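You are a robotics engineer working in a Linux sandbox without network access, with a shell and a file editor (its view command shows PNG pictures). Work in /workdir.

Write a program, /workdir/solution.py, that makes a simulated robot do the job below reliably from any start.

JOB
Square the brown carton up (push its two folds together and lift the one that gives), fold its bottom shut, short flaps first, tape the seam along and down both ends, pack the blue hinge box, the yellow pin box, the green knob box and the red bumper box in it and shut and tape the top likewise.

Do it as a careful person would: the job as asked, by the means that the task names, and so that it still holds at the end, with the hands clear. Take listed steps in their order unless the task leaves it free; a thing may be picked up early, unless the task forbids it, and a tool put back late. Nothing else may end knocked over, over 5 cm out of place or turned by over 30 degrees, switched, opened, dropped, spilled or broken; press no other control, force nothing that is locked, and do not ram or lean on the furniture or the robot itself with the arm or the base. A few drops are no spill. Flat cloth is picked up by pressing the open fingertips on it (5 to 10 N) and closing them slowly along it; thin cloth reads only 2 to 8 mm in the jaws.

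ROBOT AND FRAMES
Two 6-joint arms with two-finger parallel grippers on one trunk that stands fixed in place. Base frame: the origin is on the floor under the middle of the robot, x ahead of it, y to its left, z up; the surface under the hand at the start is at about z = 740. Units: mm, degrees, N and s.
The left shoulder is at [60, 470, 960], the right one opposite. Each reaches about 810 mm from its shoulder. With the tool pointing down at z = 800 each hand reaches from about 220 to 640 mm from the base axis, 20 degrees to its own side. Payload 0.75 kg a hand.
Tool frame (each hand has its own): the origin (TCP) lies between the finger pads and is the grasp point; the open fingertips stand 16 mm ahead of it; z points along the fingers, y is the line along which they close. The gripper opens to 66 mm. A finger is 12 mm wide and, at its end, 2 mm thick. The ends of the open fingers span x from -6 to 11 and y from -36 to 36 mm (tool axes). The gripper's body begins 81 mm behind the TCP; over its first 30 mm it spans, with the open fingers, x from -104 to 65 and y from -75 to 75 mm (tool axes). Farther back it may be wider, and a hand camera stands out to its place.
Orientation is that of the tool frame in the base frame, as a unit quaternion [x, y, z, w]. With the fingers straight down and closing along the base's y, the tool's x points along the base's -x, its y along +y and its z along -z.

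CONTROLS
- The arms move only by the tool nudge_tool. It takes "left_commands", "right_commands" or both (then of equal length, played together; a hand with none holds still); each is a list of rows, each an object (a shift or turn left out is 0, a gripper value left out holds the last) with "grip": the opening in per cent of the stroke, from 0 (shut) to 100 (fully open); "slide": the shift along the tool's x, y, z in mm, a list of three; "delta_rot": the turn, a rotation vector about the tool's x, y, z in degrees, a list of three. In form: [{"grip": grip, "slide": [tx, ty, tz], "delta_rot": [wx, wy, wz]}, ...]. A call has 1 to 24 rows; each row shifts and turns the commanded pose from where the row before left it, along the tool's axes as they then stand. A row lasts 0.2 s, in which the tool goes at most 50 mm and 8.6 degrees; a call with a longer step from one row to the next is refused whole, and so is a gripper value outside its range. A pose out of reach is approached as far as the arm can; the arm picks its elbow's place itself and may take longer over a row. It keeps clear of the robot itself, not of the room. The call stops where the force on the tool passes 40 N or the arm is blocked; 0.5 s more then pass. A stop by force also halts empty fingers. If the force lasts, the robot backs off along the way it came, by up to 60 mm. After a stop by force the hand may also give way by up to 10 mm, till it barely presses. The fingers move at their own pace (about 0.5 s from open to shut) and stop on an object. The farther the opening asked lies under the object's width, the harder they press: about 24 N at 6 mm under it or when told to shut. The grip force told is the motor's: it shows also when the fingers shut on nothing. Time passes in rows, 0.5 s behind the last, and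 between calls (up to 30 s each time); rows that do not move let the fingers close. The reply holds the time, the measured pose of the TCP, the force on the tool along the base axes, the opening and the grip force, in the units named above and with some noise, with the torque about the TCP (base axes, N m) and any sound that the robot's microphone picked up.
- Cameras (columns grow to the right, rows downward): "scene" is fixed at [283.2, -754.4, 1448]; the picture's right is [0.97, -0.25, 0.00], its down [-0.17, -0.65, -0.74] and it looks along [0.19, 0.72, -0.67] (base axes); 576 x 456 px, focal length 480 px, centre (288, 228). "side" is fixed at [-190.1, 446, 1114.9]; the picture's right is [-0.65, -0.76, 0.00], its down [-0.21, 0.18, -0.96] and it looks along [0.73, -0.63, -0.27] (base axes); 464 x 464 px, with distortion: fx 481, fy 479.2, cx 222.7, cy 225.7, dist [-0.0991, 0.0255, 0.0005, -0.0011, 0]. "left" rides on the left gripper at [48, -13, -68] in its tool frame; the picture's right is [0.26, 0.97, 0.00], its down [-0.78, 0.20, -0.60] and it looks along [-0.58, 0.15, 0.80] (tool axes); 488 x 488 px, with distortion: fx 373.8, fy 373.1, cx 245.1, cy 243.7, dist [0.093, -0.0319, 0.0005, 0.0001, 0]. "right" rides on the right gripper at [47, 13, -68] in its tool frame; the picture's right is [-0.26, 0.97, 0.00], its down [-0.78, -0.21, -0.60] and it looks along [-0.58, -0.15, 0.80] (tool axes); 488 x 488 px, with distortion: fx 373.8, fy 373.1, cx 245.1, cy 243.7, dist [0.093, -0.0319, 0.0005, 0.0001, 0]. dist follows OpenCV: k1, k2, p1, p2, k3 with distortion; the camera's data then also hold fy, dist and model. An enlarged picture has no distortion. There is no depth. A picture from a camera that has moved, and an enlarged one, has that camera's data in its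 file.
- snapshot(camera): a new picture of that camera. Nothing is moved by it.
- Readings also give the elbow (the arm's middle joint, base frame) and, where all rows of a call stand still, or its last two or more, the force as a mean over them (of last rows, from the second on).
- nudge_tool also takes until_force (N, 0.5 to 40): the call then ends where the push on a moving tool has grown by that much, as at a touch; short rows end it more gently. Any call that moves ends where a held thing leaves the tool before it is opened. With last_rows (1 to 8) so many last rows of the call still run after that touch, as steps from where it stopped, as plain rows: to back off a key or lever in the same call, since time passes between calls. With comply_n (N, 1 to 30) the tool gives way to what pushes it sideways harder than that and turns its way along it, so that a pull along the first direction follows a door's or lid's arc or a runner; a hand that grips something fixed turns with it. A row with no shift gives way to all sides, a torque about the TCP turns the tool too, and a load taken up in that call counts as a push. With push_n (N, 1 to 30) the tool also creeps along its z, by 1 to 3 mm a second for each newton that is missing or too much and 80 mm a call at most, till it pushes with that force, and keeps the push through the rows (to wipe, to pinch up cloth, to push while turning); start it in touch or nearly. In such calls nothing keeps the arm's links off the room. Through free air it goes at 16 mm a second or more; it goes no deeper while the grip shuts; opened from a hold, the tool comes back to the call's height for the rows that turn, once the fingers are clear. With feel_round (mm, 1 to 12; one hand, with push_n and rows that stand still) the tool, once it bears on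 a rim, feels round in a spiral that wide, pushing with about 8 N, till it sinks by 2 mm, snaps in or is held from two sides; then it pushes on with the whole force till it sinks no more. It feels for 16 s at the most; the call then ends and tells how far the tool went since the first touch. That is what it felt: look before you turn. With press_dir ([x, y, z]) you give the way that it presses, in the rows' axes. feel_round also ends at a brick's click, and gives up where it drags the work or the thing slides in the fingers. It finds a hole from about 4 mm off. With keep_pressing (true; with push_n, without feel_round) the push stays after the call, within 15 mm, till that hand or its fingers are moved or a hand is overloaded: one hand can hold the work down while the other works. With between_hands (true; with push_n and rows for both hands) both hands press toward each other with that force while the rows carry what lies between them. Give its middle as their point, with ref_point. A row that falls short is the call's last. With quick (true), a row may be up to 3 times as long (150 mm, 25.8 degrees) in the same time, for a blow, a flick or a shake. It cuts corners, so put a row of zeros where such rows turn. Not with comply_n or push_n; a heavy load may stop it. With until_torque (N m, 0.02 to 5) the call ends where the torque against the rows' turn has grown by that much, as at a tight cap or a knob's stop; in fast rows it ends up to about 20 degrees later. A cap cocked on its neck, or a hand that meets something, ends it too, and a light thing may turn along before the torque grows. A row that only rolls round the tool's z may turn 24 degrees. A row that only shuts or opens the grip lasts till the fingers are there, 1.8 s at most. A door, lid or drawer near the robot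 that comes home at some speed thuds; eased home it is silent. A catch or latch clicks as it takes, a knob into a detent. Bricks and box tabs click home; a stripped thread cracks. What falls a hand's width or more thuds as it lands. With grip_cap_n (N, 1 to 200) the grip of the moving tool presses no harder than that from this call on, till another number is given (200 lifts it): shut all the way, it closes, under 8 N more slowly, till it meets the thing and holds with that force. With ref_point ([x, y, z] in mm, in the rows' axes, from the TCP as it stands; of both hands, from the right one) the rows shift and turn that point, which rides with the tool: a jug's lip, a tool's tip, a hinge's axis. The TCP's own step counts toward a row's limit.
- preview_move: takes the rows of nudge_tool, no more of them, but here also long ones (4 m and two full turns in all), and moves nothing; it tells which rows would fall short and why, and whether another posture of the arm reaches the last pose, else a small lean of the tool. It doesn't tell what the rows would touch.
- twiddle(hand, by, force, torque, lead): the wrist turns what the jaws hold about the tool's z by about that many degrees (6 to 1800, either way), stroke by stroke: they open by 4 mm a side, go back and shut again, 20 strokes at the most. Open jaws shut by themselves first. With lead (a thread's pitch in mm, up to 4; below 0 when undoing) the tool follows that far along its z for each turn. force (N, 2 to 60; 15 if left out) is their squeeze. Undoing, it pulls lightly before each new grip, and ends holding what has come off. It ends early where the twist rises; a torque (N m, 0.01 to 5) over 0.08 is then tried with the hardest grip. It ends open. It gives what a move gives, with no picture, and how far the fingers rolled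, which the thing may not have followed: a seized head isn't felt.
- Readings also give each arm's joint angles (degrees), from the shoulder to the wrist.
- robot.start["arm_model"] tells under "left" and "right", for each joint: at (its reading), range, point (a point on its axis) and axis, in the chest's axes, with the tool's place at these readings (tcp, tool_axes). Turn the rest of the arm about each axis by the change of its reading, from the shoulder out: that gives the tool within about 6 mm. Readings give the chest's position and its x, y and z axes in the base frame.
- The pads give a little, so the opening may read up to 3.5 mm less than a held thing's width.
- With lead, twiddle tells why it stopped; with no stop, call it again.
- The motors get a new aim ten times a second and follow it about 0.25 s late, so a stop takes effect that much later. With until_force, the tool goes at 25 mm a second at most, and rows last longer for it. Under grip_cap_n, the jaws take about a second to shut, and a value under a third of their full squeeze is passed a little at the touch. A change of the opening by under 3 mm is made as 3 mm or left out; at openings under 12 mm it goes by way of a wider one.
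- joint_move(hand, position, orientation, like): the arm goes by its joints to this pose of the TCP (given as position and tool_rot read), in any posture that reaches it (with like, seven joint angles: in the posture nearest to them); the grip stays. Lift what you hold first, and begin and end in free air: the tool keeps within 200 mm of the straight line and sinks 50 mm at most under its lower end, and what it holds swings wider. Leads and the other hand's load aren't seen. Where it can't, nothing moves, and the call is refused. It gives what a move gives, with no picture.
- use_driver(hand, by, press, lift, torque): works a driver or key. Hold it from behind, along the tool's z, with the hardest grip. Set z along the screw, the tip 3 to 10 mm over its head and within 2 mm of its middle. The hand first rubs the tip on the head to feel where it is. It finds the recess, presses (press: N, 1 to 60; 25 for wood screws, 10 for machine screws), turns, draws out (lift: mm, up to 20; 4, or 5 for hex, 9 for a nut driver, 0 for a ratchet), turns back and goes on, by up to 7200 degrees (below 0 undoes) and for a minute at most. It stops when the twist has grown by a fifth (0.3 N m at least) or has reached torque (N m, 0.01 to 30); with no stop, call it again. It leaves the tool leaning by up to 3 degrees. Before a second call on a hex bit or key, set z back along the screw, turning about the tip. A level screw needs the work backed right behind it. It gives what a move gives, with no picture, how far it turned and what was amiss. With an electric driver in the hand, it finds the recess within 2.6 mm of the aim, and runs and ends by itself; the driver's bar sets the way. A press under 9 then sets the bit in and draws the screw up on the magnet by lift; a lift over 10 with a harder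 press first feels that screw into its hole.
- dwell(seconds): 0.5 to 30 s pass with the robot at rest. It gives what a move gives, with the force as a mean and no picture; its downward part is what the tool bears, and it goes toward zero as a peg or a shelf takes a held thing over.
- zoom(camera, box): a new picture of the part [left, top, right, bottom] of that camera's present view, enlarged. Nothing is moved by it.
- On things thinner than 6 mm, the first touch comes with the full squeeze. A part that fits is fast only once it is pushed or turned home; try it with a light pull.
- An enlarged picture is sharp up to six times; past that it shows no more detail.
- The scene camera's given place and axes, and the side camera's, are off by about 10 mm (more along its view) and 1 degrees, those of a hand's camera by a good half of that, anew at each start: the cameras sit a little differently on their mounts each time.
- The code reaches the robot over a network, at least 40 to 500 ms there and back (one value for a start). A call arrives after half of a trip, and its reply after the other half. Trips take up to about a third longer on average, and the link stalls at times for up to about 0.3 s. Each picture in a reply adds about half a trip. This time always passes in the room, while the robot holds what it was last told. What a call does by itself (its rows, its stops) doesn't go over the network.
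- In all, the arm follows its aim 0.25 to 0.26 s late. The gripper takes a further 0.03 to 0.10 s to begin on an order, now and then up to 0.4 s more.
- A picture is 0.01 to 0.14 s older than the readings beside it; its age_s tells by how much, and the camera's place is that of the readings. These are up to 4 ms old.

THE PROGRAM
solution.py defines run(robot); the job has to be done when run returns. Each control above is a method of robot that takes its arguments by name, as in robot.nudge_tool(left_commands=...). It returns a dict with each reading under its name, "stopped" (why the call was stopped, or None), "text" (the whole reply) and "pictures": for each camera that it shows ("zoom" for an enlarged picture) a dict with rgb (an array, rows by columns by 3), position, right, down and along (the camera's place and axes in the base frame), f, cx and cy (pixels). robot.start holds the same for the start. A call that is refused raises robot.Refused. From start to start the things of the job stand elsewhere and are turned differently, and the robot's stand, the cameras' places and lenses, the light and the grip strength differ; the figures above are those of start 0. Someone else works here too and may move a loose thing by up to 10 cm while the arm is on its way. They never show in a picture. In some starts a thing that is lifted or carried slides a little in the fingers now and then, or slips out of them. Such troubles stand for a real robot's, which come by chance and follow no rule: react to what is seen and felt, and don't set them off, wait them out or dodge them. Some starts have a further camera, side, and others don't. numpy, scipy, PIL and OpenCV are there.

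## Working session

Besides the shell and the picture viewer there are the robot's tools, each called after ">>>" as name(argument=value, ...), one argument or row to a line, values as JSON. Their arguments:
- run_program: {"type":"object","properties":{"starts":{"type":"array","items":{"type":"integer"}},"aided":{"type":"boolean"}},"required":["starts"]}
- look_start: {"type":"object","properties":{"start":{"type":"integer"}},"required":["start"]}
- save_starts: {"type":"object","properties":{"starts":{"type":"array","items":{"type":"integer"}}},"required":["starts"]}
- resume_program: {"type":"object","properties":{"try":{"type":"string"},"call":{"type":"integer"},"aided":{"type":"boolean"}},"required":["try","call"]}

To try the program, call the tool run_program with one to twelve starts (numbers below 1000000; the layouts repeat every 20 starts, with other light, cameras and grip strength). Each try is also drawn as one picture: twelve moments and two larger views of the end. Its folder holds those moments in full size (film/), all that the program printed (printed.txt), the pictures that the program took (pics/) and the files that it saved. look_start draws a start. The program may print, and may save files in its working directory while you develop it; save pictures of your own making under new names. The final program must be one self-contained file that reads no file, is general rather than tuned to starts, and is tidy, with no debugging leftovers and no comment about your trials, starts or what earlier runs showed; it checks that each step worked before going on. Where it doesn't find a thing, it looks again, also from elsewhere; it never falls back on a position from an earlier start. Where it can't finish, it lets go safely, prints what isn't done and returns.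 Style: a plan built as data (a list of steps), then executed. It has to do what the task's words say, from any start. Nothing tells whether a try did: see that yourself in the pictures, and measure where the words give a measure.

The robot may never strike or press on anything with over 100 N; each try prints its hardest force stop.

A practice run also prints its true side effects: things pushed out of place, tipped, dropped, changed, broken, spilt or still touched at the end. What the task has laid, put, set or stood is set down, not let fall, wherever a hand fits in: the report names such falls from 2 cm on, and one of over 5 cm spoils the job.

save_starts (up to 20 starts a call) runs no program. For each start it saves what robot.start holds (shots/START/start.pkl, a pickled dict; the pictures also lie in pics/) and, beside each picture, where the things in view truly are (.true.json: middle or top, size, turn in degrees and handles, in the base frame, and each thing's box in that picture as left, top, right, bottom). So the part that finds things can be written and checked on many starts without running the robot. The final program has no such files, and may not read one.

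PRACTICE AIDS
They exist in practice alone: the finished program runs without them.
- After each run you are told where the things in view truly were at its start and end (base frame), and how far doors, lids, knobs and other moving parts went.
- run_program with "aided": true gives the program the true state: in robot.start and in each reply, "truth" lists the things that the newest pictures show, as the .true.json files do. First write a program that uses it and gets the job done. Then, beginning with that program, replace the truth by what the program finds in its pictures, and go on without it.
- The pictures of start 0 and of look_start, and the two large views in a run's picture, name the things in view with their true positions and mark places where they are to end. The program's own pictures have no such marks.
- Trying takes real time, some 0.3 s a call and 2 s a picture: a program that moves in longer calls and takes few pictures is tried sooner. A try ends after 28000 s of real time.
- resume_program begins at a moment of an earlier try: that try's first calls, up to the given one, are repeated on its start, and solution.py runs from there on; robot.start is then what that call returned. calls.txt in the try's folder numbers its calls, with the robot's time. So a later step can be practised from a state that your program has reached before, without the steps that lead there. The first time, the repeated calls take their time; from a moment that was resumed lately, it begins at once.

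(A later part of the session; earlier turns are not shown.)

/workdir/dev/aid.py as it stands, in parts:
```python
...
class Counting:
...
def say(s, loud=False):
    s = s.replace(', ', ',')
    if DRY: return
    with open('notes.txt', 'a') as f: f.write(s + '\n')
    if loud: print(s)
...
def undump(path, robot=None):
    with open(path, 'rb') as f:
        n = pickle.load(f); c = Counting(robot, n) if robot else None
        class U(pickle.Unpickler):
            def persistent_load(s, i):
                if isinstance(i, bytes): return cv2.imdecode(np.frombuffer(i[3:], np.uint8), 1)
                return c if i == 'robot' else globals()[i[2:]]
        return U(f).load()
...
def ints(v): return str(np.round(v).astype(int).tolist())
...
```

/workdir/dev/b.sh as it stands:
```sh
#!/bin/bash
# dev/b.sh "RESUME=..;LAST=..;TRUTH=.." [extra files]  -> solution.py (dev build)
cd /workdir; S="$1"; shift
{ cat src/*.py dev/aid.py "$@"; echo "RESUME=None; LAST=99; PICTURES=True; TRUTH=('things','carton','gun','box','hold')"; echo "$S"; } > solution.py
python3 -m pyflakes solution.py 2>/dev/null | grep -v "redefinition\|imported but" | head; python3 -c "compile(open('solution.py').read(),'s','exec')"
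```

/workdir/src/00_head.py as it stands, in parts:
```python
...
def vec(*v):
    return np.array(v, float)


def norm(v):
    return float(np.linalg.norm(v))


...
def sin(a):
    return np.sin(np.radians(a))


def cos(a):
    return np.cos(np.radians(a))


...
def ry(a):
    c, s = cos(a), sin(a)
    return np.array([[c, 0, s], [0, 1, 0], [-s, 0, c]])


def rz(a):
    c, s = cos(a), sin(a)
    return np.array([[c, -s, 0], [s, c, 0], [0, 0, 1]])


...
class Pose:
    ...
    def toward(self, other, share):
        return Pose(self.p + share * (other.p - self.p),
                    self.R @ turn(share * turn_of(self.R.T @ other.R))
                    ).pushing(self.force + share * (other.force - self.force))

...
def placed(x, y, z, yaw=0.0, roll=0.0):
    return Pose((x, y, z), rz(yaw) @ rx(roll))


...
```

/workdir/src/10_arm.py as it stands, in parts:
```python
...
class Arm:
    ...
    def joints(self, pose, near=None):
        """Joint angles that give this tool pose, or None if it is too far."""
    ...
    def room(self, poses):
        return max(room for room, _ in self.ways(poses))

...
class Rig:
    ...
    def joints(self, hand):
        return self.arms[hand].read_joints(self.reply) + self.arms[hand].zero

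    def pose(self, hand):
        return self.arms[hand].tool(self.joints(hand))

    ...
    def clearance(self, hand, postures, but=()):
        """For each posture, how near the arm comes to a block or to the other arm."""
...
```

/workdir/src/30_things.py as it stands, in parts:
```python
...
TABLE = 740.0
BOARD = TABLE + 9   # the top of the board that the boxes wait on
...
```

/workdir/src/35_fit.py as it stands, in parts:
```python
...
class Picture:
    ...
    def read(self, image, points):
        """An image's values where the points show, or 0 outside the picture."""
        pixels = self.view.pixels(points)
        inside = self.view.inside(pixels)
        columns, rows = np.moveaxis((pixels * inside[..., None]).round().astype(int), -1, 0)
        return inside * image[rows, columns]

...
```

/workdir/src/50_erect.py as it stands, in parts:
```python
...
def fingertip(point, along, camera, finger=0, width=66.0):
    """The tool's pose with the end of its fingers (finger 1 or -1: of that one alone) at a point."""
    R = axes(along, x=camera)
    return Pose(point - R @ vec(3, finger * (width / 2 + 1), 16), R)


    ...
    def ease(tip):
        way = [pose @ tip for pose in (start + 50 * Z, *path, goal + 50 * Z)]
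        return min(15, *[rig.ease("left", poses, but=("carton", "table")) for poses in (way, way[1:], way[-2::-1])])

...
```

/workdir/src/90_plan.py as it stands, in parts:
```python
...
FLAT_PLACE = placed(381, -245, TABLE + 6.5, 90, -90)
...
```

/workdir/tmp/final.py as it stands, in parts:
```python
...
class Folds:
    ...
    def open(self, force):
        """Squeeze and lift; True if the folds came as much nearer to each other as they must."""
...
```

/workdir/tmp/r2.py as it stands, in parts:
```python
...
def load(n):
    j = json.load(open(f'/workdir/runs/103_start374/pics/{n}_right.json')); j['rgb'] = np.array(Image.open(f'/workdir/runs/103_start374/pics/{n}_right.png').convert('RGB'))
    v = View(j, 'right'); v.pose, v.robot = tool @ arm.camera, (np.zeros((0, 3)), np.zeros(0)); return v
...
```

```bash
cd /workdir && cat src/30_things.py; sed -n 1,420p src/10_arm.py | grep -n "def \|class " 
```

```text
# ---------------------------------------------------------------- the things of the job

TABLE = 740.0
BOARD = TABLE + 9   # the top of the board that the boxes wait on
CORNERS = np.array(list(product((-1, 1), repeat=3)))
EDGES = [(i, j) for j in range(8) for i in range(j) if np.abs(CORNERS[i] - CORNERS[j]).sum() == 2]


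def cuboid(low, high):
    """A solid as (its middle, its half sizes), from two corners."""
    return Pose((vec(*low) + high) / 2), (vec(*high) - low) / 2


def corners(solids):
    return np.vstack([pose(half * CORNERS) for pose, half in solids])


def edges(solids):
    return corners(solids).reshape(-1, 8, 3)[:, EDGES].reshape(-1, 2, 3)


def ring(centre, radius, count):
    """The sides of a polygon that stands for a level circle."""
    points = np.array([centre + rz(a) @ X * radius * (1 + 3.3 / count ** 2) for a in np.linspace(0, 360, count + 1)])
    return np.stack([points[:-1], points[1:]], 1)


class Thing:
    """Something that is made of cuboids."""
    name = tint = None
    turns = range(0, 360, 8)   # in which it is sought when it is lost
    plain, sure = 0.15, 0.21   # how well it must fit a picture to count as seen, and to end a search at once
    leeway = 5.0               # how far the opening of the fingers that hold it may be off its breadth
    fallen = False             # it has slipped out of the fingers, so it may lie on any side

    def __init__(self, pose, *parts):
        self.pose, self.parts = pose, parts

    def solids(self):
        """The room that it takes."""
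        return [(self.pose @ middle, half) for middle, half in self.parts]

    def body(self):
        """The cuboids that show in a picture."""
        return self.solids()

    def lines(self):
        return edges(self.body())

    def spots(self):
        """Points at which it shows its tint."""
        grid = list(product((-0.6, 0, 0.6), (-0.6, 0, 0.6), [1]))
        return np.vstack([pose(half * grid) for pose, half in self.body()])

    def spread(self):
        """By about how much a fit may change it, in the terms of `moved`."""
        return vec(10, 10, 2.5, 0.4, 0.4, 5)

    def hinges(self):
        return []

    def sides(self):
        """The ways in which it may lie, the likeliest first."""
        return [self]

    def rest(self):
        """Take out what a fit has added, but the thing cannot have."""

    def moved(self, change):
        """A copy, shifted and turned about its origin by so much along the base's axes."""
        thing = copy(self)
        thing.pose = Pose(self.pose.p + change[:3], turn(change[3:6]) @ self.pose.R)
        return thing


class Carton(Thing):
    """The carton's walls and flaps.

    Its frame lies in the middle of the walls: z toward the end that is worked on,
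    x toward the left (short) wall, y toward the near (long) wall.
    """
    SIDES = LEFT, NEAR, RIGHT, FAR = range(4)
    SHORT = [LEFT, RIGHT]
    HALF_LENGTH, HALF_WIDTH, CARD = 120.0, 85.0, 3.5   # the first two to the walls' inner faces
    LONG_CREASE, SHORT_CREASE, FLAP = 50.6, 47.0, 85.5
    END = HALF_LENGTH + CARD            # outer face of a short wall
    FLANK = HALF_WIDTH + CARD           # outer face of a long wall
    LID = LONG_CREASE + CARD / 2        # outer face of a shut end
    FLOOR = -SHORT_CREASE + CARD / 2    # inner face of the shut lower end
    RIM = LONG_CREASE + FLAP            # edge of an unfolded long flap
    FLAT = 88.0                         # the skew of the flat carton
    name, tint, turns, plain = "carton", "brown", range(-48, 49, 6), 0.125
    taped = False                       # its upper end

    def __init__(self, pose, skew=0.0, upper=(0, 0, 0, 0), lower=0.0):
        super().__init__(pose)
        self.skew = skew
        self.upper, self.lower = vec(*upper), lower   # how far the flaps are folded in; 90 where they are held flat

    def solids(self):
        short = (self.HALF_LENGTH * X, rz(-self.skew) @ X, self.HALF_WIDTH, self.SHORT_CREASE)
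        long = (self.HALF_WIDTH * rz(-self.skew) @ Y, Y, self.HALF_LENGTH, self.LONG_CREASE)
        solids = []
        for (middle, out, half, crease), sign, upper in zip((short, long) * 2, (1, 1, -1, -1), self.upper):
            wall = self.pose @ Pose(sign * (middle + out * self.CARD / 2), axes(Z, y=sign * out))
            solids.append((wall, vec(half, self.CARD / 2, crease)))
            for end, angle in ((wall, upper), (wall @ Pose(R=ry(180)), self.lower)):
                solids.append((end @ Pose(crease * Z, rx(angle)) @ Pose(self.FLAP / 2 * Z),
                               vec(half - 3, self.CARD / 2, self.FLAP / 2)))
        return solids

    def body(self):
        strip, half = cuboid((-self.HALF_LENGTH, -24, self.LID), (self.HALF_LENGTH, 24, self.LID + 2))
        return self.solids() + [(self.pose @ strip, half)] * self.taped

    def spots(self):
        return np.array([pose(vec(0.6 * half[0], 0, -0.4 * half[2])) for pose, half in self.solids()])

    @property
    def lying(self):
        return self.pose.R[2, 1] < -0.7

    def rest(self):
        self.skew = self.FLAT if self.skew > 84 else self.skew
        height = self.CARD + self.HALF_WIDTH * cos(self.skew) if self.lying else self.LID if self.lower else self.RIM
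        self.pose = placed(*self.pose.p[:2], TABLE + height, self.pose.yaw, -90 * self.lying)

    def spring_back(self):
        """The hands have let go of the upper flaps."""
        if not self.taped:
            self.upper = np.minimum(self.upper, np.where(np.isin(self.SIDES, self.SHORT), 80, 0.6 * self.upper))

    def hinges(self):
        """Those that are free to spring, by their places in a change; folded flaps keep it square."""
        if not self.upper.any():
            return [] if self.lower else [6]
        return [7 + side for side in self.SIDES if self.upper[side] % 90]

    def bent(self, hinge):
        now = np.r_[self.skew, self.upper][hinge - 6]
        angles = range(-30, 90, 2) if hinge == 6 else np.clip(now + np.arange(-30, 31, 3), 2, 88)
        return [self.moved((angle - now) * (np.arange(11) == hinge)) for angle in angles]

    def spread(self):
        return np.r_[super().spread(), 0.6 if self.skew > 80 else 2, 4, 4, 4, 4]

    def moved(self, change):
        """The change may go on with that of the skew and those of the upper flaps."""
        carton = super().moved(change)
        if len(change) > 6:
            carton.skew = self.skew + change[6]
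            carton.upper = np.where(self.upper % 90, np.clip(self.upper + change[7:], 1, 89), self.upper)
            if self.lying:   # the wall that it lies on stays where it is
                carton.pose = carton.pose @ Pose(self.HALF_WIDTH * (rz(-self.skew) - rz(-carton.skew)) @ Y)
        return carton


class Gun(Thing):
    """The tape gun; in its frame x runs along the handle to the head and z is up as it lies."""
    HEIGHT = 29.0
    ROLLER, ROLLER_RADIUS = vec(141.5, -48.5, 0), 12.0
    HUB = vec(37.5, 12, 22)   # the middle of the roll's upper face
    name, tint, breadth = "tape gun", "red", 22.0
    WEIGHT, BALANCE = 3.5, vec(30, 0, 0)
    BALLS = np.array([(36, 13.5, 0, 62), (143.5, -46.5, 0, 30), (95, -25, 0, 40),
                      (-100, -15, 0, 25), (-140, -15, 0, 25)])
    GRASP = Pose((-42, -15, 0), axes(vec(1, 0, -1), x=Z))   # the tool's pose on the handle
    NOSE, BUTT = vec(153, 0, -HEIGHT), vec(-110, -15, -3)   # what it is tilted up on, and hung from

    def __init__(self, pose):
        super().__init__(pose, cuboid((-153, -27, -29), (-18, -2, 15)), cuboid((-18, -63, -29), (155, 68, 29)))

    def rest(self):
        self.pose = placed(*self.pose.p[:2], TABLE + self.HEIGHT, self.pose.yaw)

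    def covers(self, point):
        return any((np.abs(pose.inv()(point)) < half + 10)[:2].all() for pose, half in self.solids())

    def body(self):
        middle, half = cuboid((-151, -25.5, -14), (-22.5, -4.5, 13))
        return [(self.pose @ middle, half)]

    def lines(self):
        head = [ring(self.HUB, 37, 12), ring(self.HUB, 53.7, 16), ring(self.ROLLER + 23 * Z, 12, 6)]
        return np.vstack([super().lines(), self.pose(np.vstack(head))])

    def spots(self):
        return self.pose([*ring(self.HUB, 24, 4)[:, 0], *[(x, -15, 5) for x in (-135, -100, -70, -40)]])


class LooseGun(Thing):
    """The tape gun in any attitude, as it may lie after a fall."""
    name, tint, breadth, leeway, plain = Gun.name, Gun.tint, 27.0, 9.0, 0.1
    HANDLE = cuboid((-151, -25.5, -18.5), (-22.5, -4.5, 12.5))
    PLATE = np.c_[[(-36, -39), (102, -50), (145, -58), (151, -49), (72, 17), (-36, 17)], np.full(6, -28)]
    LINES = np.vstack([edges([HANDLE]), np.stack([PLATE, np.roll(PLATE, 1, 0)], 1),
                       *[ring(Gun.HUB - z * Z, *size) for z in (1, 48) for size in ((37, 10), (53.7, 14))],
                       ring(Gun.ROLLER + 23 * Z, 12, 4), [[(90, 26, 21), (122, -36, 21)]]])
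    BODY = [HANDLE, cuboid((-34, -38, -29), (72, 15, -27.5)), cuboid((72, -46, -29), (108, -15, -27.5)),
            *[(Pose(Gun.HUB - 24.5 * Z, rz(angle)), vec(49, 20, 22.5)) for angle in (0, 45, 90, 135)]]
    RED = np.array(list(product((-146, -116, -86, -56), (-22, -8), (-13, 7))))      # points in the handle,
    BESIDE = np.array(list(product((-146, -116, -86), (-35, 5), (-27, 21))))        # beside it
    TAPE = np.vstack([*[ring(Gun.HUB - z * Z, 47, 8)[:, 0] for z in (6, 42)],       # and in the tape
                      *[np.linspace((97, 10, z), (138, -50, z), 4) for z in (12, -16)]])
    fallen = True   # till its attitude is known

    def __init__(self, pose):
        super().__init__(pose, *Gun(pose).parts)

    def body(self):
        return [(self.pose @ middle, half) for middle, half in self.BODY]

    def lines(self):
        return self.pose(self.LINES)

    def spots(self):
        return self.pose([(x, -15, -3) for x in range(-140, -39, 20)])

    def spread(self):
        return vec(6, 6, 6, 3, 3, 3) if self.fallen else super().spread()


class Handle(Thing):
    """What the hand's camera sees of the gun that it holds; the frame has the gun's axes and lies at the grasp."""
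    tint = "red"
    SIDES = [[(-99.6, -25.6, 6.5), (-27.3, -25.6, 6.5)], [(-27.3, -4.3, 8.5), (-99.6, -4.3, 8.5)]]
    END = [[(-24.1, -24.7, 8.1), (-20.9, -20.9, 9.9)], [(-21.3, -19, 9.9), (-21.3, -10.7, 9.9)],
           [(-21.2, -8.9, 10.3), (-24.3, -5.4, 9.6)]]   # short but telling, so it counts three times
    OUTLINE = np.vstack([ring(Gun.HUB, 37.5, 48)[20:31], ring(Gun.HUB - 2 * Z, 37.5, 48)[20:31],
                         ring(Gun.HUB - 1.9 * Z, 53.35, 48)[20:32],
                         ring(Gun.HUB - 49.3 * Z, 53.35, 48)[[21, 22, 23, 29, 30, 31]],
                         SIDES, END, END, END]) - Gun.GRASP.p

    def lines(self):
        return self.pose(self.OUTLINE)

    def spots(self):
        return self.pose([(x, 0, 10) for x in (-20, -10, 0, 10)])

    def spread(self):
        return vec(4, 1, 3, 2, 2, 2)


class Box(Thing):
    """One of the boxes to pack; its frame lies in the middle of its underside, x along its length."""
    turns, plain, sure = range(0, 180, 10), 0.11, 0.15

    def __init__(self, name, size, seat):
        self.name, self.size, self.tint = name, vec(*size), name.split()[0]
        self.breadth = size[1]
        self.seat = seat   # its place on the carton's floor
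        super().__init__(Pose(BOARD * Z), (Pose(size[2] / 2 * Z), self.size / 2))

    def spread(self):
        return vec(8, 8, 4, 0.4, 0.4, 6)

    def rest(self):
        self.pose = placed(*self.pose.p[:2], np.clip(self.pose.p[2], TABLE, BOARD), self.pose.yaw)

    def sides(self):
        tumbled = Box(self.name, self.size[[0, 2, 1]], self.seat)
        tumbled.pose = self.pose
        return [self, tumbled] if self.fallen else [self]


BOXES = [("blue hinge box", (95, 50, 40), (30, -36)),
         ("yellow pin box", (70, 45, 30), (-62, 34)),
         ("green knob box", (80, 45, 40), (28, 35)),
         ("red bumper box", (70, 45, 25), (-62, -33))]

FURNITURE = {"table": Thing(Pose(), cuboid((255, -900, 0), (1100, 400, TABLE))),
             "stand": Thing(Pose(), cuboid((-400, -330, 0), (185, 330, 840)))}
4:class Arm:
20:    def __init__(self, name, start):
28:    def read_pose(self, reply):
32:    def read_joints(self, reply):
37:    def links(self, q):
46:    def tool(self, q):
49:    def balls(self, postures, width, held):
63:    def give(self, q, force, at=None):
72:    def sag(self, q):
77:    def joints(self, pose, near=None):
95:    def ways(self, poses):
113:    def room(self, poses):
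116:    def posture(self, poses, near):
123:    def margin(self, q):
130:    def camera(self):
135:def picture_pose(picture):
140:class View:
143:    def __init__(self, picture, camera):
153:    def pixels(self, points, pose=None):
161:    def local_rays(self, pixels):
168:    def inside(self, pixels, border=3):
173:class Rig:
183:    def __init__(self, robot):
196:    def take_over(self, hand):
203:    def shift(self, by):
208:    def joints(self, hand):
211:    def pose(self, hand):
214:    def aimed(self, hand):
217:    def width(self, hand):
220:    def call(self, control, **arguments):
230:    def heard(self):
235:    def wait(self, seconds=0.5):
238:    def grip(self, hand, width, **options):
244:    def command(self, hand, q, force):
254:    def play(self, tracks):
275:    def tracks(self, paths, step=35.0, swing=7.0):
297:    def move_both(self, paths, step=35.0, swing=7.0):
300:    def move(self, hand, *poses, **pace):
303:    def swing(self, goals, step=38.0):
315:    def solids(self, but=()):
318:    def balls(self, hand):
322:    def clearance(self, hand, postures, but=()):
332:    def route(self, hand, goal, room=30.0):
338:        def length(*postures):
341:        def free(a, b):
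368:    def ease(self, hand, poses, but=()):
373:    def travel(self, hand, *poses, step=38.0):
377:    def go(self, hand, goal, step=38.0):
390:    def back_off(self, hand):
399:    def parked(self, hand):
402:    def park(self, *hands):
406:    def jump(self, hand, q):
419:    def anchor(self, hand):
```

```bash
cd /workdir && cat > tmp/p18.py <<'EOF'

_ga = Counting.__getattr__
WAS = {}
def _watch(s, name):
    f = _ga(s, name)
    def g(**kw):
        r = f(**kw)
        for t in r.get('truth') or []:
            if 'box' in t['name']:
                p = np.r_[t['centre'], t['yaw']]
                if t['name'] in WAS and norm(p - WAS[t['name']]) > 2:
                    say(f"   #{s.n} {name} MOVED {t['name']} {ints(WAS[t['name']])} -> {ints(p)} tilt {t.get('tilt')} L{ints(r.get('left_position', 0))} R{ints(r.get('right_position', 0))}")
                    WAS[t['name']] = p
                WAS.setdefault(t['name'], p)
        return r
    return g
Counting.__getattr__ = _watch
EOF
dev/b.sh "LAST=2;PICTURES=False" tmp/p18.py; sed -n 296,430p src/10_arm.py
```

```text
    def move_both(self, paths, step=35.0, swing=7.0):
        self.play(self.tracks(paths, step, swing))

    def move(self, hand, *poses, **pace):
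        self.move_both({hand: poses}, **pace)

    def swing(self, goals, step=38.0):
        """Go to these true joint angles (a set for each hand), straight in joint space."""
        starts = {h: self.aim[h] + self.arms[h].zero for h in goals}
        count = 1
        for hand, goal in goals.items():
            self.trim[hand] = np.zeros(6)
            poses = [self.arms[hand].tool(q) for q in np.linspace(starts[hand], goal, 13)]
            gaps = np.array([a.gap(b) for a, b in zip(poses, poses[1:])])
            count = max(count, int(np.ceil(12 * (gaps / (step, step / 5)).max())))
        self.play({h: [(q, np.zeros(3)) for q in np.linspace(starts[h], goal, count + 1)[1:]]
                   for h, goal in goals.items()})

    def solids(self, but=()):
        return [solid for name, thing in self.blocks.items() if name not in but for solid in thing.solids()]

    def balls(self, hand):
        centres, radii = self.arms[hand].balls(self.joints(hand), self.width(hand), self.held[hand])
        return centres[0], radii

    def clearance(self, hand, postures, but=()):
        """For each posture, how near the arm comes to a block or to the other arm."""
        centres, radii = self.arms[hand].balls(postures, self.width(hand), self.held[hand])
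        theirs, sizes = self.balls(OTHER[hand])
        gaps = [(cdist(centres.reshape(-1, 3), theirs) - sizes).min(1).reshape(len(centres), -1)]
        for pose, half in self.solids(but):
            beyond = np.abs(pose.inv()(centres)) - half
            gaps.append(np.linalg.norm(np.maximum(beyond, 0), axis=-1) + np.minimum(beyond.max(-1), 0))
        return (np.min(gaps, 0) - radii).min(1)

    def route(self, hand, goal, room=30.0):
        """Postures to swing through so that the arm gets to the goal clear of everything."""
        arm, weights = self.arms[hand], vec(7, 7, 5, 2.5, 3.5, 1.5)
        ends = np.array([self.aim[hand] + arm.zero, goal])
        near = self.clearance(hand, ends) - 2

        def length(*postures):
            return np.linalg.norm(np.diff(postures, axis=0) * weights, axis=1).sum()

        def free(a, b):
            postures = np.linspace(a, b, 2 + int(length(a, b) / 15))
            away = np.linalg.norm((postures[:, None] - ends) * weights, axis=-1)
            return (self.clearance(hand, postures) >= np.minimum(room, (near + 0.12 * away).min(1))).all()

        if free(*ends):
            return [goal]
        random, reached, routes = np.random.default_rng(0), ([], []), []
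        for i in range(900):
            middle = ends[0] + random.uniform() * (ends[1] - ends[0])
            via = np.clip(middle + random.normal(size=6) * (50 + i / 3) / weights,
                          arm.LOW + arm.zero + 5, arm.HIGH + arm.zero - 5)
            linked = [free(end, via) for end in ends]
            if all(linked):
                routes.append([via, goal])
            elif any(linked):
                side = linked.index(True)
                reached[side].append(via)
                for other in sorted(reached[1 - side], key=lambda q: length(q, via))[:2]:
                    if free(via, other):
                        routes.append([other, via, goal] if side else [via, other, goal])
            if len(routes) >= 12:
                break
        if not routes:
            raise Failed(f"the {hand} arm finds no free way")
        return min(routes, key=lambda vias: length(ends[0], *vias))

    def ease(self, hand, poses, but=()):
        """The least of the degrees left to the joints on a way, and the millimetres of room where it starts."""
        return max(room if q is None else min(room, self.clearance(hand, q, but)[0])
                   for room, q in self.arms[hand].ways(poses))

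    def travel(self, hand, *poses, step=38.0):
        """Go through free air to the first of these poses, in a posture that suits them all."""
        self.go(hand, self.arms[hand].posture(poses, self.joints(hand)), step)

    def go(self, hand, goal, step=38.0):
        for q in self.route(hand, goal):
            try:
                self.swing({hand: q}, step)
            except OutOfReach:   # rows cannot always lead the wrist through its straight posture
                self.jump(hand, q)
        shift, twist = self.pose(hand).gap(self.aimed(hand))
        if shift > 18 or twist > 6 or np.abs(self.joints(hand) - goal).max() > 30:
            self.jump(hand, goal)
        elif hand in self.adrift or shift > 8 or twist > 2:
            with suppress(Refused):
                self.jump(hand, goal)

    def back_off(self, hand):
        """Draw the empty hand back, the way that leaves it the most room."""
        pose = self.aimed(hand)
        ways = [pose.back(60), pose + 60 * Z, pose.back(30) + 30 * Z]
        joints = [self.arms[hand].joints(way, self.joints(hand)) for way in ways]
        rooms = [self.clearance(hand, q)[0] if self.arms[hand].margin(q) > 3 else -np.inf for q in joints]
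        with suppress(Failed):
            self.move(hand, ways[np.argmax(rooms)], step=12)

    def parked(self, hand):
        return norm(self.joints(hand) - self.PARKED[hand]) < 10

    def park(self, *hands):
        for hand in hands:
            self.go(hand, self.PARKED[hand])

    def jump(self, hand, q):
        """Let the robot find its own way to these true joint angles; the command is then known exactly."""
        arm = self.arms[hand]
        aim = np.clip(q - arm.zero + arm.sag(q), arm.LOW + 0.5, arm.HIGH - 0.5)
        pose = arm.tool(aim)
        self.call("joint_move", hand=hand, position=(pose.p - arm.offset).tolist(),
                  orientation=Rotation.from_matrix(pose.R).as_quat().tolist(),
                  like=np.insert(aim * arm.mirror, 2, 0).tolist())
        self.take_over(hand)
        if not self.reply["stopped"]:
            self.sent[hand], self.aim[hand] = pose, q - arm.zero
            self.adrift.discard(hand)

    def anchor(self, hand):
        """If a hand's command is only guessed, set it to where the hand is."""
        if hand in self.adrift:
            with suppress(Refused):
                self.jump(hand, self.joints(hand))

    def settle(self, hands, within=1.0, tries=4):
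        """In free air, aim off by what the joints still fall short."""
        for _ in range(tries):
            off = [h for h in hands if max(self.pose(h).gap(self.aimed(h))) > within]
            if not off:
                return
```

>>> run_program(
  starts=[941],
  aided=true,
)

```text
start 941: the program ran to its end; ended at 277 s after 108 calls; force stops 0; side effects: none; picture: runs/115_start941/film.png
truly, at the start (base frame, mm): brown carton middle [467.0, -139.0, 742.0], turned -100.0 degrees; blue hinge box middle [405.0, 196.0, 769.0], turned -94.0 degrees; brown carton inside top [423.0, -131.0, 828.0], turned -100.0 degrees; yellow pin box middle [397.0, 81.0, 764.0], turned -94.0 degrees; green knob box middle [495.0, 189.0, 769.0], turned -94.0 degrees; red bumper box middle [487.0, 75.0, 761.0], turned -94.0 degrees; brown carton left bottom flap middle [384.0, -89.0, 749.0], turned to 0.0 degrees (shut 90.0, open 0.0); brown carton front bottom flap middle [375.0, -123.0, 742.0], turned to 0.0 degrees (shut 90.0, open 0.0); brown carton back bottom flap middle [346.0, -290.0, 752.0], turned to 0.0 degrees (shut 90.0, open 0.0); brown carton left wall middle [473.0, -104.0, 749.0], turned to 2.0 degrees (shut 90.0, open 0.0); brown carton back wall middle [439.0, -306.0, 752.0], turned to 178.0 degrees (shut 90.0, open 0.0); brown carton left top flap middle [562.0, -119.0, 749.0], turned to 0.0 degrees (shut 90.0, open 0.0); brown carton front top flap middle [560.0, -154.0, 742.0], turned to 0.0 degrees (shut 90.0, open 0.0); brown carton back top flap middle [531.0, -322.0, 752.0], turned to 0.0 degrees (shut 90.0, open 0.0); spares board middle [446.0, 138.0, 744.0], turned -94.0 degrees
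truly, at the end (base frame, mm): brown carton middle [382.0, -257.0, 742.0], turned -90.0 degrees; blue hinge box middle [405.0, 196.0, 769.0], turned -94.0 degrees; brown carton inside top [337.0, -258.0, 828.0], turned -90.0 degrees; yellow pin box middle [285.0, 54.0, 755.0], turned -87.0 degrees; green knob box middle [494.0, 189.0, 769.0], turned -94.0 degrees; red bumper box middle [486.0, 75.0, 761.0], turned -94.0 degrees; brown carton left wall middle [382.0, -134.0, 829.0], turned to 91.1 degrees (shut 90.0, open 0.0); brown carton left bottom flap middle [292.0, -134.0, 829.0], turned to 0.3 degrees (shut 90.0, open 0.0); brown carton left top flap middle [471.0, -134.0, 829.0], turned to -0.0 degrees (shut 90.0, open 0.0); spares board middle [446.0, 138.0, 744.0], turned -94.0 degrees; brown carton back bottom flap middle [288.0, -254.0, 915.0], turned to 0.0 degrees (shut 90.0, open 0.0); brown carton back wall middle [382.0, -254.0, 915.0], turned to 88.9 degrees (shut 90.0, open 0.0); brown carton back top flap middle [476.0, -254.0, 915.0], turned to 0.0 degrees (shut 90.0, open 0.0); brown carton right bottom flap middle [292.0, -378.0, 829.0], turned to 0.0 degrees (shut 90.0, open 0.0); brown carton right wall middle [382.0, -378.0, 829.0], turned to 91.1 degrees (shut 90.0, open 0.0); brown carton front bottom flap middle [288.0, -258.0, 742.0], turned to 0.0 degrees (shut 90.0, open 0.0)
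truly, parts that move: brown carton left bottom flap turns from 90 (shut) to 0 (open) degrees: 0 at the start, 0 to 0.4 on the way, 0.3 at the end; brown carton front bottom flap turns from 90 (shut) to 0 (open) degrees: 0 at the start, 0 to 0 on the way, 0 at the end; brown carton back bottom flap turns from 90 (shut) to 0 (open) degrees: 0 at the start, 0 to 0 on the way, 0 at the end; brown carton left wall turns from 90 (shut) to 0 (open) degrees: 2 at the start, 2 to 135 on the way, 91.1 at the end; brown carton back wall turns from 90 (shut) to 0 (open) degrees: 178 at the start, 45 to 178 on the way, 88.9 at the end; brown carton left top flap turns from 90 (shut) to 0 (open) degrees: 0 at the start, 0 to 0 on the way, -0 at the end; brown carton front top flap turns from 90 (shut) to 0 (open) degrees: 0 at the start, 0 to 0 on the way, 0 at the end; brown carton back top flap turns from 90 (shut) to 0 (open) degrees: 0 at the start, 0 to 0 on the way, 0 at the end
end 108 [382, -256, 829] yaw90 k-1 u[0, 0, 0, 0]
```

```bash
cd /workdir && cat runs/115_start941/notes.txt
```

```text
== 0 set the arms and find the things
   calibrated 3198 [-1.2 -0.  -0.4  2.3 -2.   0.9] [-1.4 -0.2 -0.2  2.7  0.3 -1.7]
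#42 lift -2.3 | d[-223,0,-453] r[0,10,0] k88 u[0,0,0,0]
   board [588,-466,692] [856,25,1025]
#45 saw carton q0.13 at[492,-61,746] 78 err[39,162,-1] -2.3 k88/88 u[0,0,0,0]/[0,0,0,0]
#45 saw blue q0.17 at[412,195,747] 87 err[7,-1,-2] 0.5
#45 saw yellow q0.16 at[404,80,746] 87 err[7,-1,-3] 1.0
#45 saw green q0.17 at[502,188,747] 86 err[7,-1,-2] -0.1
#45 saw red q0.14 at[493,73,748] 83 err[6,-2,-1] -2.5
#49 saw carton q0.20 at[455,-227,746] 80 err[2,-5,-1] -0.6 k88/88 u[0,0,0,0]/[0,0,0,0]
#52 saw tape q0.28 at[481,-543,769] 4 err[-1,-5,0] -0.3
-- 01.ck call 53 111s peak21 [453,-223,747] yaw80 k88 u[0,0,0,0]
== 1 square the carton up
#56 saw carton q0.21 at[455,-228,746] 80 moved[0,-1] 0 err[2,-5,-1] -0.7 k88/88 u[0,0,0,0]/[0,0,0,0]
   #62 nudge_tool MOVED yellow pin box [397,81,764,-94] -> [400,81,768,-94] tilt 11 L[449,-47,776] R[434,-335,766]
   #63 nudge_tool MOVED yellow pin box [400,81,768,-94] -> [285,54,755,-87] tilt 0 L[342,-65,764] R[379,-354,769]
#63 slid Le[1,1,5] f[0,-4,-16] w0 Re[-3,-1,-1] f[0,1,-7] w0 | d[-13,0,32] r[0,4,0] k88 u[0,0,0,0]
#69 saw carton q0.22 at[422,-239,746] 76 moved[41,6] -14 err[1,-4,-1] -0.3 k88/88 u[0,0,0,0]/[0,0,0,0]
#72 saw carton q0.18 at[426,-236,746] 76 moved[4,3] -0 err[5,-1,-1] -0.4 k88/88 u[0,0,0,0]/[0,0,0,0]
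#79 slid Le[1,1,3] f[0,-3,-13] w0 Re[-2,-1,-1] f[-3,-1,-1] w0 | d[-17,-1,44] r[0,-15,0] k88 u[0,0,0,0]
#85 saw carton q0.22 at[381,-242,746] 90 moved[0,3] 0 err[2,0,-1] -0.7 k88/88 u[0,0,0,0]/[0,0,0,0]
#90 touch firm Le[-3,0,1] f[-1,2,-5] w0 Re[-2,-2,1] f[1,1,-14] w65 | d[0,-1,2] r[0,-1,0] k88 u[0,0,0,0]
#91 touch light Le[-3,0,0] f[0,1,-2] w0 Re[-2,-1,0] f[0,1,-10] w65 | d[0,-1,2] r[0,-1,0] k88 u[0,0,0,0]
#96 opening: nearer 19.0 of 18.6 raised [-1.2 -0.9] Le[-2,5,-3] f[2,-11,-3] w0 Re[4,3,3] f[2,9,-10] w66 | d[-4,-49,-1] r[0,-1,0] k53 u[0,0,0,0]
#102 overbent Le[-2,2,-1] f[1,-1,-2] w0 Re[2,0,0] f[1,2,-9] w66 | d[45,-57,-1] r[0,0,0] k-45 u[0,0,0,0]
#107 saw carton q0.19 at[383,-256,828] 90 moved[2,2] -1 err[2,0,0] -0.3 k-1/-1 u[0,0,0,0]/[0,0,0,0]
-- 02.ck call 108 152s peak33 [382,-256,829] yaw90 k-1 u[0,0,0,0]
```

```bash
cd /workdir && sed -n 1,135p src/10_arm.py; cat dev/off.py; ls runs/115_start941
```

```text
# ---------------------------------------------------------------- the robot

class Arm:
    """Kinematics of one arm, with the corrections that calibration finds.

    Joint angles are kept in the right arm's sense; the left arm mirrors them.
    """
    UPPER = vec(59.55, 0, 300)
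    FORE, HAND = 300.0, 199.7
    LOW = vec(-175, -104, 2, -175, -105, -175)
    HIGH = vec(175, 70, 178, 175, 126, 175)
    STIFFNESS = vec(1350, 4500, 3800, 800, 1600, 250)   # N mm for each degree
    BODY = np.array([(0, -48, -89, 34), (0, 0, -89, 34), (0, 48, -89, 34), (46, -14, -80, 25), (46, 14, -80, 25),
                     (-74, 0, -140, 36), (0, 0, -130, 45), (0, 0, -170, 38)])   # balls: x, y, z, radius
    FRICTION = vec(0.26, 0.6, 0.43, 0.17, 0.13, 0.32)   # degrees that a joint stops short

    offset = np.zeros(3)   # of the arm's true place from the one that its readings go by

    def __init__(self, name, start):
        self.name = name
        self.mirror = vec(-1, 1, 1, -1, 1, -1) if name == "left" else np.ones(6)
        self.shoulder = vec(*start["arm_model"][name]["point"][1]) + np.round(start["chest position"])
        self.zero = np.zeros(6)
        self.mount = Pose()
        self.given_camera = self.read_pose(start).inv() @ picture_pose(start["pictures"][name])

    def read_pose(self, reply):
        return Pose(reply[self.name + "_position"] + self.offset,
                    Rotation.from_quat(reply[self.name + "_tool_rot"]).as_matrix())

    def read_joints(self, reply):
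        coarse = np.delete(reply[self.name + "_joint angles"], 2) * self.mirror
        fine = self.joints(self.read_pose(reply), coarse)
        return coarse if fine is None or np.abs(fine - coarse).max() > 1 else fine

    def links(self, q):
        """Elbow, wrist and tool pose at these joint angles."""
        upper = rz(q[0]) @ ry(q[1])
        fore = upper @ ry(q[2])
        elbow = self.shoulder + upper @ self.UPPER
        wrist = elbow + self.FORE * fore[:, 2]
        R = fore @ rz(q[3]) @ ry(q[4]) @ rz(q[5])
        return elbow, wrist, Pose(wrist + self.HAND * R[:, 2], R)

    def tool(self, q):
        return self.links(q)[2]

    def balls(self, postures, width, held):
        """Centres (for each posture) and radii of balls that fill the arm, its hand and what it holds."""
        q = np.atleast_2d(postures)
        upper = Rotation.from_euler("ZY", q[:, :2], degrees=True)
        fore = Rotation.from_euler("ZY", np.c_[q[:, 0], q[:, 1] + q[:, 2]], degrees=True)
        R = (fore * Rotation.from_euler("ZYZ", q[:, 3:], degrees=True)).as_matrix()
        elbow = self.shoulder + upper.apply(self.UPPER)
        wrist = elbow + fore.apply(self.FORE * Z)
        fingers = [(3, s * (width / 2 + 1 + 0.22 * d), 16 - d, 5 + 0.3 * d) for s in (1, -1) for d in (5, 22, 45, 70)]
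        own = np.vstack([fingers, self.BODY, *held])
        hand = wrist[:, None] + np.einsum("nij,mj->nmi", R, own[:, :3] + self.HAND * Z)
        forearm = np.linspace(wrist, elbow, 7, axis=1)
        return np.concatenate([hand, forearm], 1), np.r_[own[:, 3], [36] * 7]

    def give(self, q, force, at=None):
        """How far the soft joints have to be aimed past q to exert a force, at the TCP or at a point."""
        elbow, wrist, tool = self.links(q)
        across = rz(q[0]) @ Y
        fore = rz(q[0]) @ ry(q[1] + q[2])
        shafts = [Z, across, across, fore[:, 2], fore @ rz(q[3]) @ Y, tool.R[:, 2]]
        levers = (tool.p if at is None else at) - np.array([self.shoulder] * 2 + [elbow] + [wrist] * 3)
        return (np.cross(shafts, levers) @ force) / self.STIFFNESS

    def sag(self, q):
        """How far the joints have to be aimed past q to carry the arm itself."""
        elbow, _, tool = self.links(q)
        return self.give(q, 12 * Z, elbow) * (0, 1, 0, 0, 0, 0) + self.give(q, 6.2 * Z, tool.back(120).p)

    def joints(self, pose, near=None):
        """Joint angles that give this tool pose, or None if it is too far."""
        w = pose.p - self.HAND * pose.R[:, 2] - self.shoulder
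        r, d, a = np.hypot(w[0], w[1]), norm(w), norm(self.UPPER)
        c = (a * a + d * d - self.FORE ** 2) / (2 * a * d)
        if abs(c) > 1:
            return None
        upper = atan2(r, w[2]) - np.degrees(np.arccos(c))
        fore = atan2(r - a * sin(upper), w[2] - a * cos(upper)) % 360
        waist, lift = atan2(w[1], w[0]), upper - atan2(self.UPPER[0], self.UPPER[2])
        M = (rz(waist) @ ry(fore)).T @ pose.R
        bend = np.degrees(np.arccos(np.clip(M[2, 2], -1, 1)))
        both = [vec(waist, lift, fore - lift, atan2(s * M[1, 2], s * M[0, 2]), s * bend,
                    atan2(s * M[2, 1], -s * M[2, 0])) for s in (1, -1)]
        if near is None:
            return both[0]
        return near + min((wrap(q - near) for q in both), key=lambda dq: np.abs(dq).sum())

    def ways(self, poses):
        """For both postures of the wrist: the margin left on a way through these poses, and the first angles.

        A straight wrist counts as a limit, too.
        """
        first = self.joints(poses[0])
        if first is None:
            return [(-99.0, None)]
        ways = []
        for start in (wrap(first), wrap(first * (1, 1, 1, 1, -1, 1) + (0, 0, 0, 180, 0, 180))):
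            q, room = start, self.margin(start)
            for a, b in zip(poses, poses[1:]):
                for share in np.linspace(0, 1, 2 + int(a.gap(b)[1] / 8 + a.gap(b)[0] / 50))[1:]:
                    q = self.joints(a.toward(b, share), q)
                    room = min(room, self.margin(q), 99 if q is None else abs(q[4]))
            ways.append((room, start))
        return ways

    def room(self, poses):
        return max(room for room, _ in self.ways(poses))

    def posture(self, poses, near):
        """Joint angles for the first of these poses from which the arm can go through them all."""
        ways = [(min(room, 8) - np.abs(q - near).sum() / 200, q) for room, q in self.ways(poses) if room > 1.5]
        if not ways:
            raise Failed(f"the {self.name} hand cannot reach {poses[0].p.round()}")
        return max(ways, key=lambda way: way[0])[1]

    def margin(self, q):
        """Degrees left to the nearest limit of a joint's reading, or to its stop, for true joint angles."""
        if q is None:
            return -99.0
        return min((q - self.LOW - np.maximum(self.zero, -4)).min(), (self.HIGH + np.minimum(self.zero, 4) - q).min())

    @property
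    def camera(self):
        """The hand camera's true pose in the tool frame."""
        return self.mount @ self.given_camera


def picture_pose(picture):
import glob,sys,os
for f in sorted(glob.glob('/workdir/src/*.py'))+['/workdir/dev/aid.py']: exec(compile(open(f).read(),f,'exec'))
RESUME=None; LAST=99; PICTURES=True; TRUTH=('things','carton','gun','box','hold')
from PIL import Image
def ortho(v,z,x0,x1,y0,y1,res=1.0,grid=50,F=None):
    xs=np.arange(x1,x0,-res); ys=np.arange(y1,y0,-res)
    P=np.stack([*np.meshgrid(xs,ys,indexing='ij'),np.full((len(xs),len(ys)),z)],-1)
    u=v.pixels(P if F is None else F(P)).astype(np.float32); im=cv2.remap(v.rgb,u[...,0],u[...,1],cv2.INTER_CUBIC)
    if grid:
        for x in range(-(-x0//grid)*grid,x1,grid):
            r=int((x1-x)/res); im[min(r,len(xs)-1),::3]=(0,255,255); cv2.putText(im,str(x),(0,r),0,.35,(255,255,255))
        for y in range(-(-y0//grid)*grid,y1,grid):
            c=int((y1-y)/res); im[::3,min(c,len(ys)-1)]=(0,255,255); cv2.putText(im,str(y),(c,10),0,.35,(255,255,255))
    return im
def show(ims,cols=None,name='a',scale=1,labels=None):
    ims=[cv2.resize(i,None,fx=scale,fy=scale,interpolation=cv2.INTER_AREA if scale<1 else cv2.INTER_CUBIC) for i in ims]
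    for i,l in zip(ims,labels or []): cv2.putText(i,str(l),(2,12),0,.42,(255,255,0))
    cols=cols or len(ims); h=max(i.shape[0] for i in ims); w=max(i.shape[1] for i in ims)
    M=np.zeros((h*(-(-len(ims)//cols)),w*cols,3),np.uint8)
    for k,i in enumerate(ims): M[k//cols*h:k//cols*h+i.shape[0],k%cols*w:k%cols*w+i.shape[1]]=i
    Image.fromarray(M).save(f'/workdir/tmp/{name}.png')
01.ck
02.ck
calls.txt
film
film.png
notes.txt
pics
printed.txt
see_045_blue.pk
see_045_carton.pk
see_045_green.pk
see_045_red.pk
see_045_tape.pk
see_045_yellow.pk
see_049_carton.pk
see_049_red.pk
see_049_tape.pk
see_052_carton.pk
see_052_red.pk
see_052_tape.pk
see_056_carton.pk
see_069_carton.pk
see_072_carton.pk
see_085_carton.pk
see_107_carton.pk
solution.py
survey.pk
```

```bash
cd /workdir && cat > tmp/q1.py <<'EOF'
exec(open('/workdir/dev/off.py').read())
d = undump('/workdir/runs/115_start941/see_056_carton.pk'); job=d['job']; rig=job.rig
start=job.carton.pose; goal=FLAT_PLACE
path = [start.toward(goal, share) for share in np.linspace(0, 1, 5)]
print({n:(b.pose.p.round(), round(b.pose.yaw)) for n,b in job.boxes.items()}, list(rig.blocks))
for x, pitch, heading in product((130, 100, 160, 70), (60, 50, 70, 80), (25, 10, 40, -5)):
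    tip=fingertip(vec(x, x / 28 - 7.8, 40), cos(pitch) * ry(-heading) @ -X + sin(pitch) * Y, -Y)
    way = [pose @ tip for pose in (start + 50 * Z, *path, goal + 50 * Z)]
    e=[rig.ease("left", poses, but=("carton", "table")) for poses in (way, way[1:], way[-2::-1])]
    r=rig.arms['left'].room(way)
    if r>0: print(x,pitch,heading,np.round(e,1), round(r,1), way[1].p.round())
EOF
python3 tmp/q1.py
```

```text
{'blue hinge box': (array([412., 195., 747.]), 87), 'yellow pin box': (array([404.,  80., 746.]), 87), 'green knob box': (array([502., 188., 747.]), 86), 'red bumper box': (array([493.,  73., 748.]), 83)} ['table', 'stand', 'board', 'carton', 'tape gun', 'blue hinge box', 'yellow pin box', 'green knob box', 'red bumper box']
130 60 10 [2.1 2.1 2.1] 2.1 [438. -81. 762.]
130 50 10 [6.8 6.8 6.8] 6.8 [438. -79. 760.]
100 50 10 [1.2 1.2 1.2] 1.2 [ 433. -109.  761.]
160 60 10 [8.1 8.1 8.1] 8.1 [444. -52. 761.]
160 60 -5 [0.4 0.4 0.4] 0.4 [447. -52. 761.]
160 50 25 [4.3 4.3 9.6] 4.3 [441. -50. 759.]
160 50 10 [10.9  9.5 10.9] 10.9 [444. -50. 759.]
160 50 -5 [3.4 3.4 3.4] 3.4 [447. -50. 759.]
160 70 10 [0.7 0.7 0.7] 0.7 [444. -54. 763.]
```

```bash
cd /workdir && ls shots | tr '\n' ' '; cat > tmp/q2.py <<'EOF'
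exec(open('/workdir/dev/off.py').read())
import json
d = undump('/workdir/runs/115_start941/see_056_carton.pk'); job=d['job']; rig=job.rig
goal=FLAT_PLACE
def truth(s):
    T={}
    for f in glob.glob(f'/workdir/shots/{s}/**/*.true.json', recursive=True):
        j=json.load(open(f))
        for t in (j if isinstance(j,list) else j.get('things',[])): T[t['name']]=t
    return T
for s in range(20):
    T=truth(s)
    if not T: print(s,'none'); continue
    for n,b in job.boxes.items():
        if n in T: b.pose=placed(*T[n]['centre'][:2],BOARD,T[n]['yaw'])
    t=T['brown carton']; yaw=t['yaw']+180
    start=placed(*(vec(*t['centre'])-85*rz(yaw)@X)[:2],TABLE+6.5,yaw,-90)
    out=[]
    for st in (start, start.toward(goal,.8)):
        path = [st.toward(goal, share) for share in np.linspace(0, 1, 5)]
        res=[]
        for x, pitch, heading in product((130, 100, 160), (60, 50, 70), (25, 10, 40)):
            tip=fingertip(vec(x, x / 28 - 7.8, 40), cos(pitch) * ry(-heading) @ -X + sin(pitch) * Y, -Y)
            way = [pose @ tip for pose in (st + 50 * Z, *path, goal + 50 * Z)]
            e=min(15,*[rig.ease("left", poses, but=("carton", "table")) for poses in (way, way[1:], way[-2::-1])])
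            r=rig.arms['left'].room(way)
            if r<0: continue
            c=min(rig.clearance('left', rig.arms['left'].joints(p), ("carton","table"))[0] for p in way)
            res.append((e,r,c,x,pitch,heading))
        if not res: out.append('none'); continue
        old=max(res,key=lambda r:r[0]); new=max(res,key=lambda r:min(15,r[1],r[2]-20))
        out.append(f'old {ints(old)} new {ints(new)}')
    print(s, ints(start.p[:2]), round(yaw), ' || '.join(out))
EOF
python3 tmp/q2.py
```

```text
0 1 10 11 12 13 14 15 16 17 18 19 2 3 4 5 6 7 8 9 0 [409, -226] 75 old [12, 12, 30, 160, 60, 10] new [12, 12, 30, 160, 60, 10] || old [15, 17, 20, 130, 50, 10] new [15, 19, 39, 160, 60, 10]
1 [452, -223] 80 old [10, 10, 30, 160, 60, 10] new [10, 10, 30, 160, 60, 10] || old [15, 16, 17, 130, 50, 10] new [15, 18, 38, 160, 60, 10]
2 [441, -261] 94 old [14, 14, 18, 160, 50, 40] new [12, 12, 32, 160, 60, 10] || old [15, 16, 29, 130, 50, 10] new [15, 18, 45, 160, 60, 10]
3 [431, -236] 93 old [15, 15, 18, 130, 50, 40] new [15, 17, 33, 160, 60, 10] || old [15, 17, 29, 130, 50, 10] new [15, 19, 44, 160, 60, 10]
4 [453, -222] 90 old [15, 16, 18, 130, 50, 40] new [10, 10, 50, 160, 70, 10] || old [15, 17, 28, 130, 50, 10] new [15, 19, 45, 160, 60, 10]
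5 [406, -260] 73 old [7, 7, 4, 160, 50, 10] new [3, 3, 30, 160, 60, 10] || old [15, 16, 18, 130, 50, 10] new [15, 18, 38, 160, 60, 10]
6 [459, -227] 91 old [14, 14, 18, 130, 50, 40] new [14, 14, 30, 160, 60, 10] || old [15, 17, 33, 130, 50, 10] new [15, 19, 47, 160, 60, 10]
7 [436, -234] 91 old [15, 15, 18, 130, 50, 40] new [11, 11, 54, 160, 70, 10] || old [15, 17, 27, 130, 50, 10] new [15, 19, 45, 160, 60, 10]
8 [398, -256] 80 old [12, 12, 30, 160, 60, 10] new [12, 12, 30, 160, 60, 10] || old [15, 16, 27, 130, 50, 10] new [15, 18, 44, 160, 60, 10]
9 [418, -215] 89 old [15, 19, 31, 160, 60, 10] new [15, 15, 45, 160, 70, 10] || old [15, 17, 26, 130, 50, 10] new [15, 19, 44, 160, 60, 10]
10 [437, -252] 104 old [12, 12, 21, 160, 60, 40] new [7, 7, 27, 160, 50, 10] || old [15, 17, 36, 130, 50, 10] new [15, 17, 36, 130, 50, 10]
11 [437, -263] 85 old [8, 8, 18, 130, 50, 40] new [8, 8, 30, 160, 60, 10] || old [15, 16, 23, 130, 50, 10] new [15, 18, 41, 160, 60, 10]
12 [466, -267] 91 old [12, 12, 18, 160, 50, 40] new [7, 7, 27, 160, 60, 40] || old [15, 15, 26, 130, 50, 10] new [15, 17, 43, 160, 60, 10]
13 [463, -263] 88 old [11, 11, 18, 160, 50, 40] new [5, 5, 30, 160, 60, 10] || old [15, 15, 20, 130, 50, 10] new [15, 17, 38, 160, 60, 10]
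14 [434, -208] 80 old [15, 15, 30, 160, 60, 10] new [11, 11, 31, 130, 60, 10] || old [15, 17, 19, 130, 50, 10] new [15, 19, 38, 160, 60, 10]
15 [400, -251] 75 old [9, 9, 31, 160, 60, 10] new [9, 9, 31, 160, 60, 10] || old [15, 16, 28, 130, 50, 10] new [15, 18, 39, 160, 60, 10]
16 [473, -273] 97 old [10, 10, 18, 160, 50, 40] new [5, 5, 32, 160, 60, 10] || old [15, 15, 31, 130, 50, 10] new [15, 17, 38, 160, 60, 10]
17 [440, -235] 90 old [15, 15, 30, 160, 60, 10] new [15, 15, 30, 160, 60, 10] || old [15, 17, 26, 130, 50, 10] new [15, 19, 44, 160, 60, 10]
18 [440, -235] 90 old [15, 15, 30, 160, 60, 10] new [15, 15, 30, 160, 60, 10] || old [15, 17, 26, 130, 50, 10] new [15, 19, 44, 160, 60, 10]
19 [440, -235] 90 old [15, 15, 30, 160, 60, 10] new [15, 15, 30, 160, 60, 10] || old [15, 17, 26, 130, 50, 10] new [15, 19, 44, 160, 60, 10]
```

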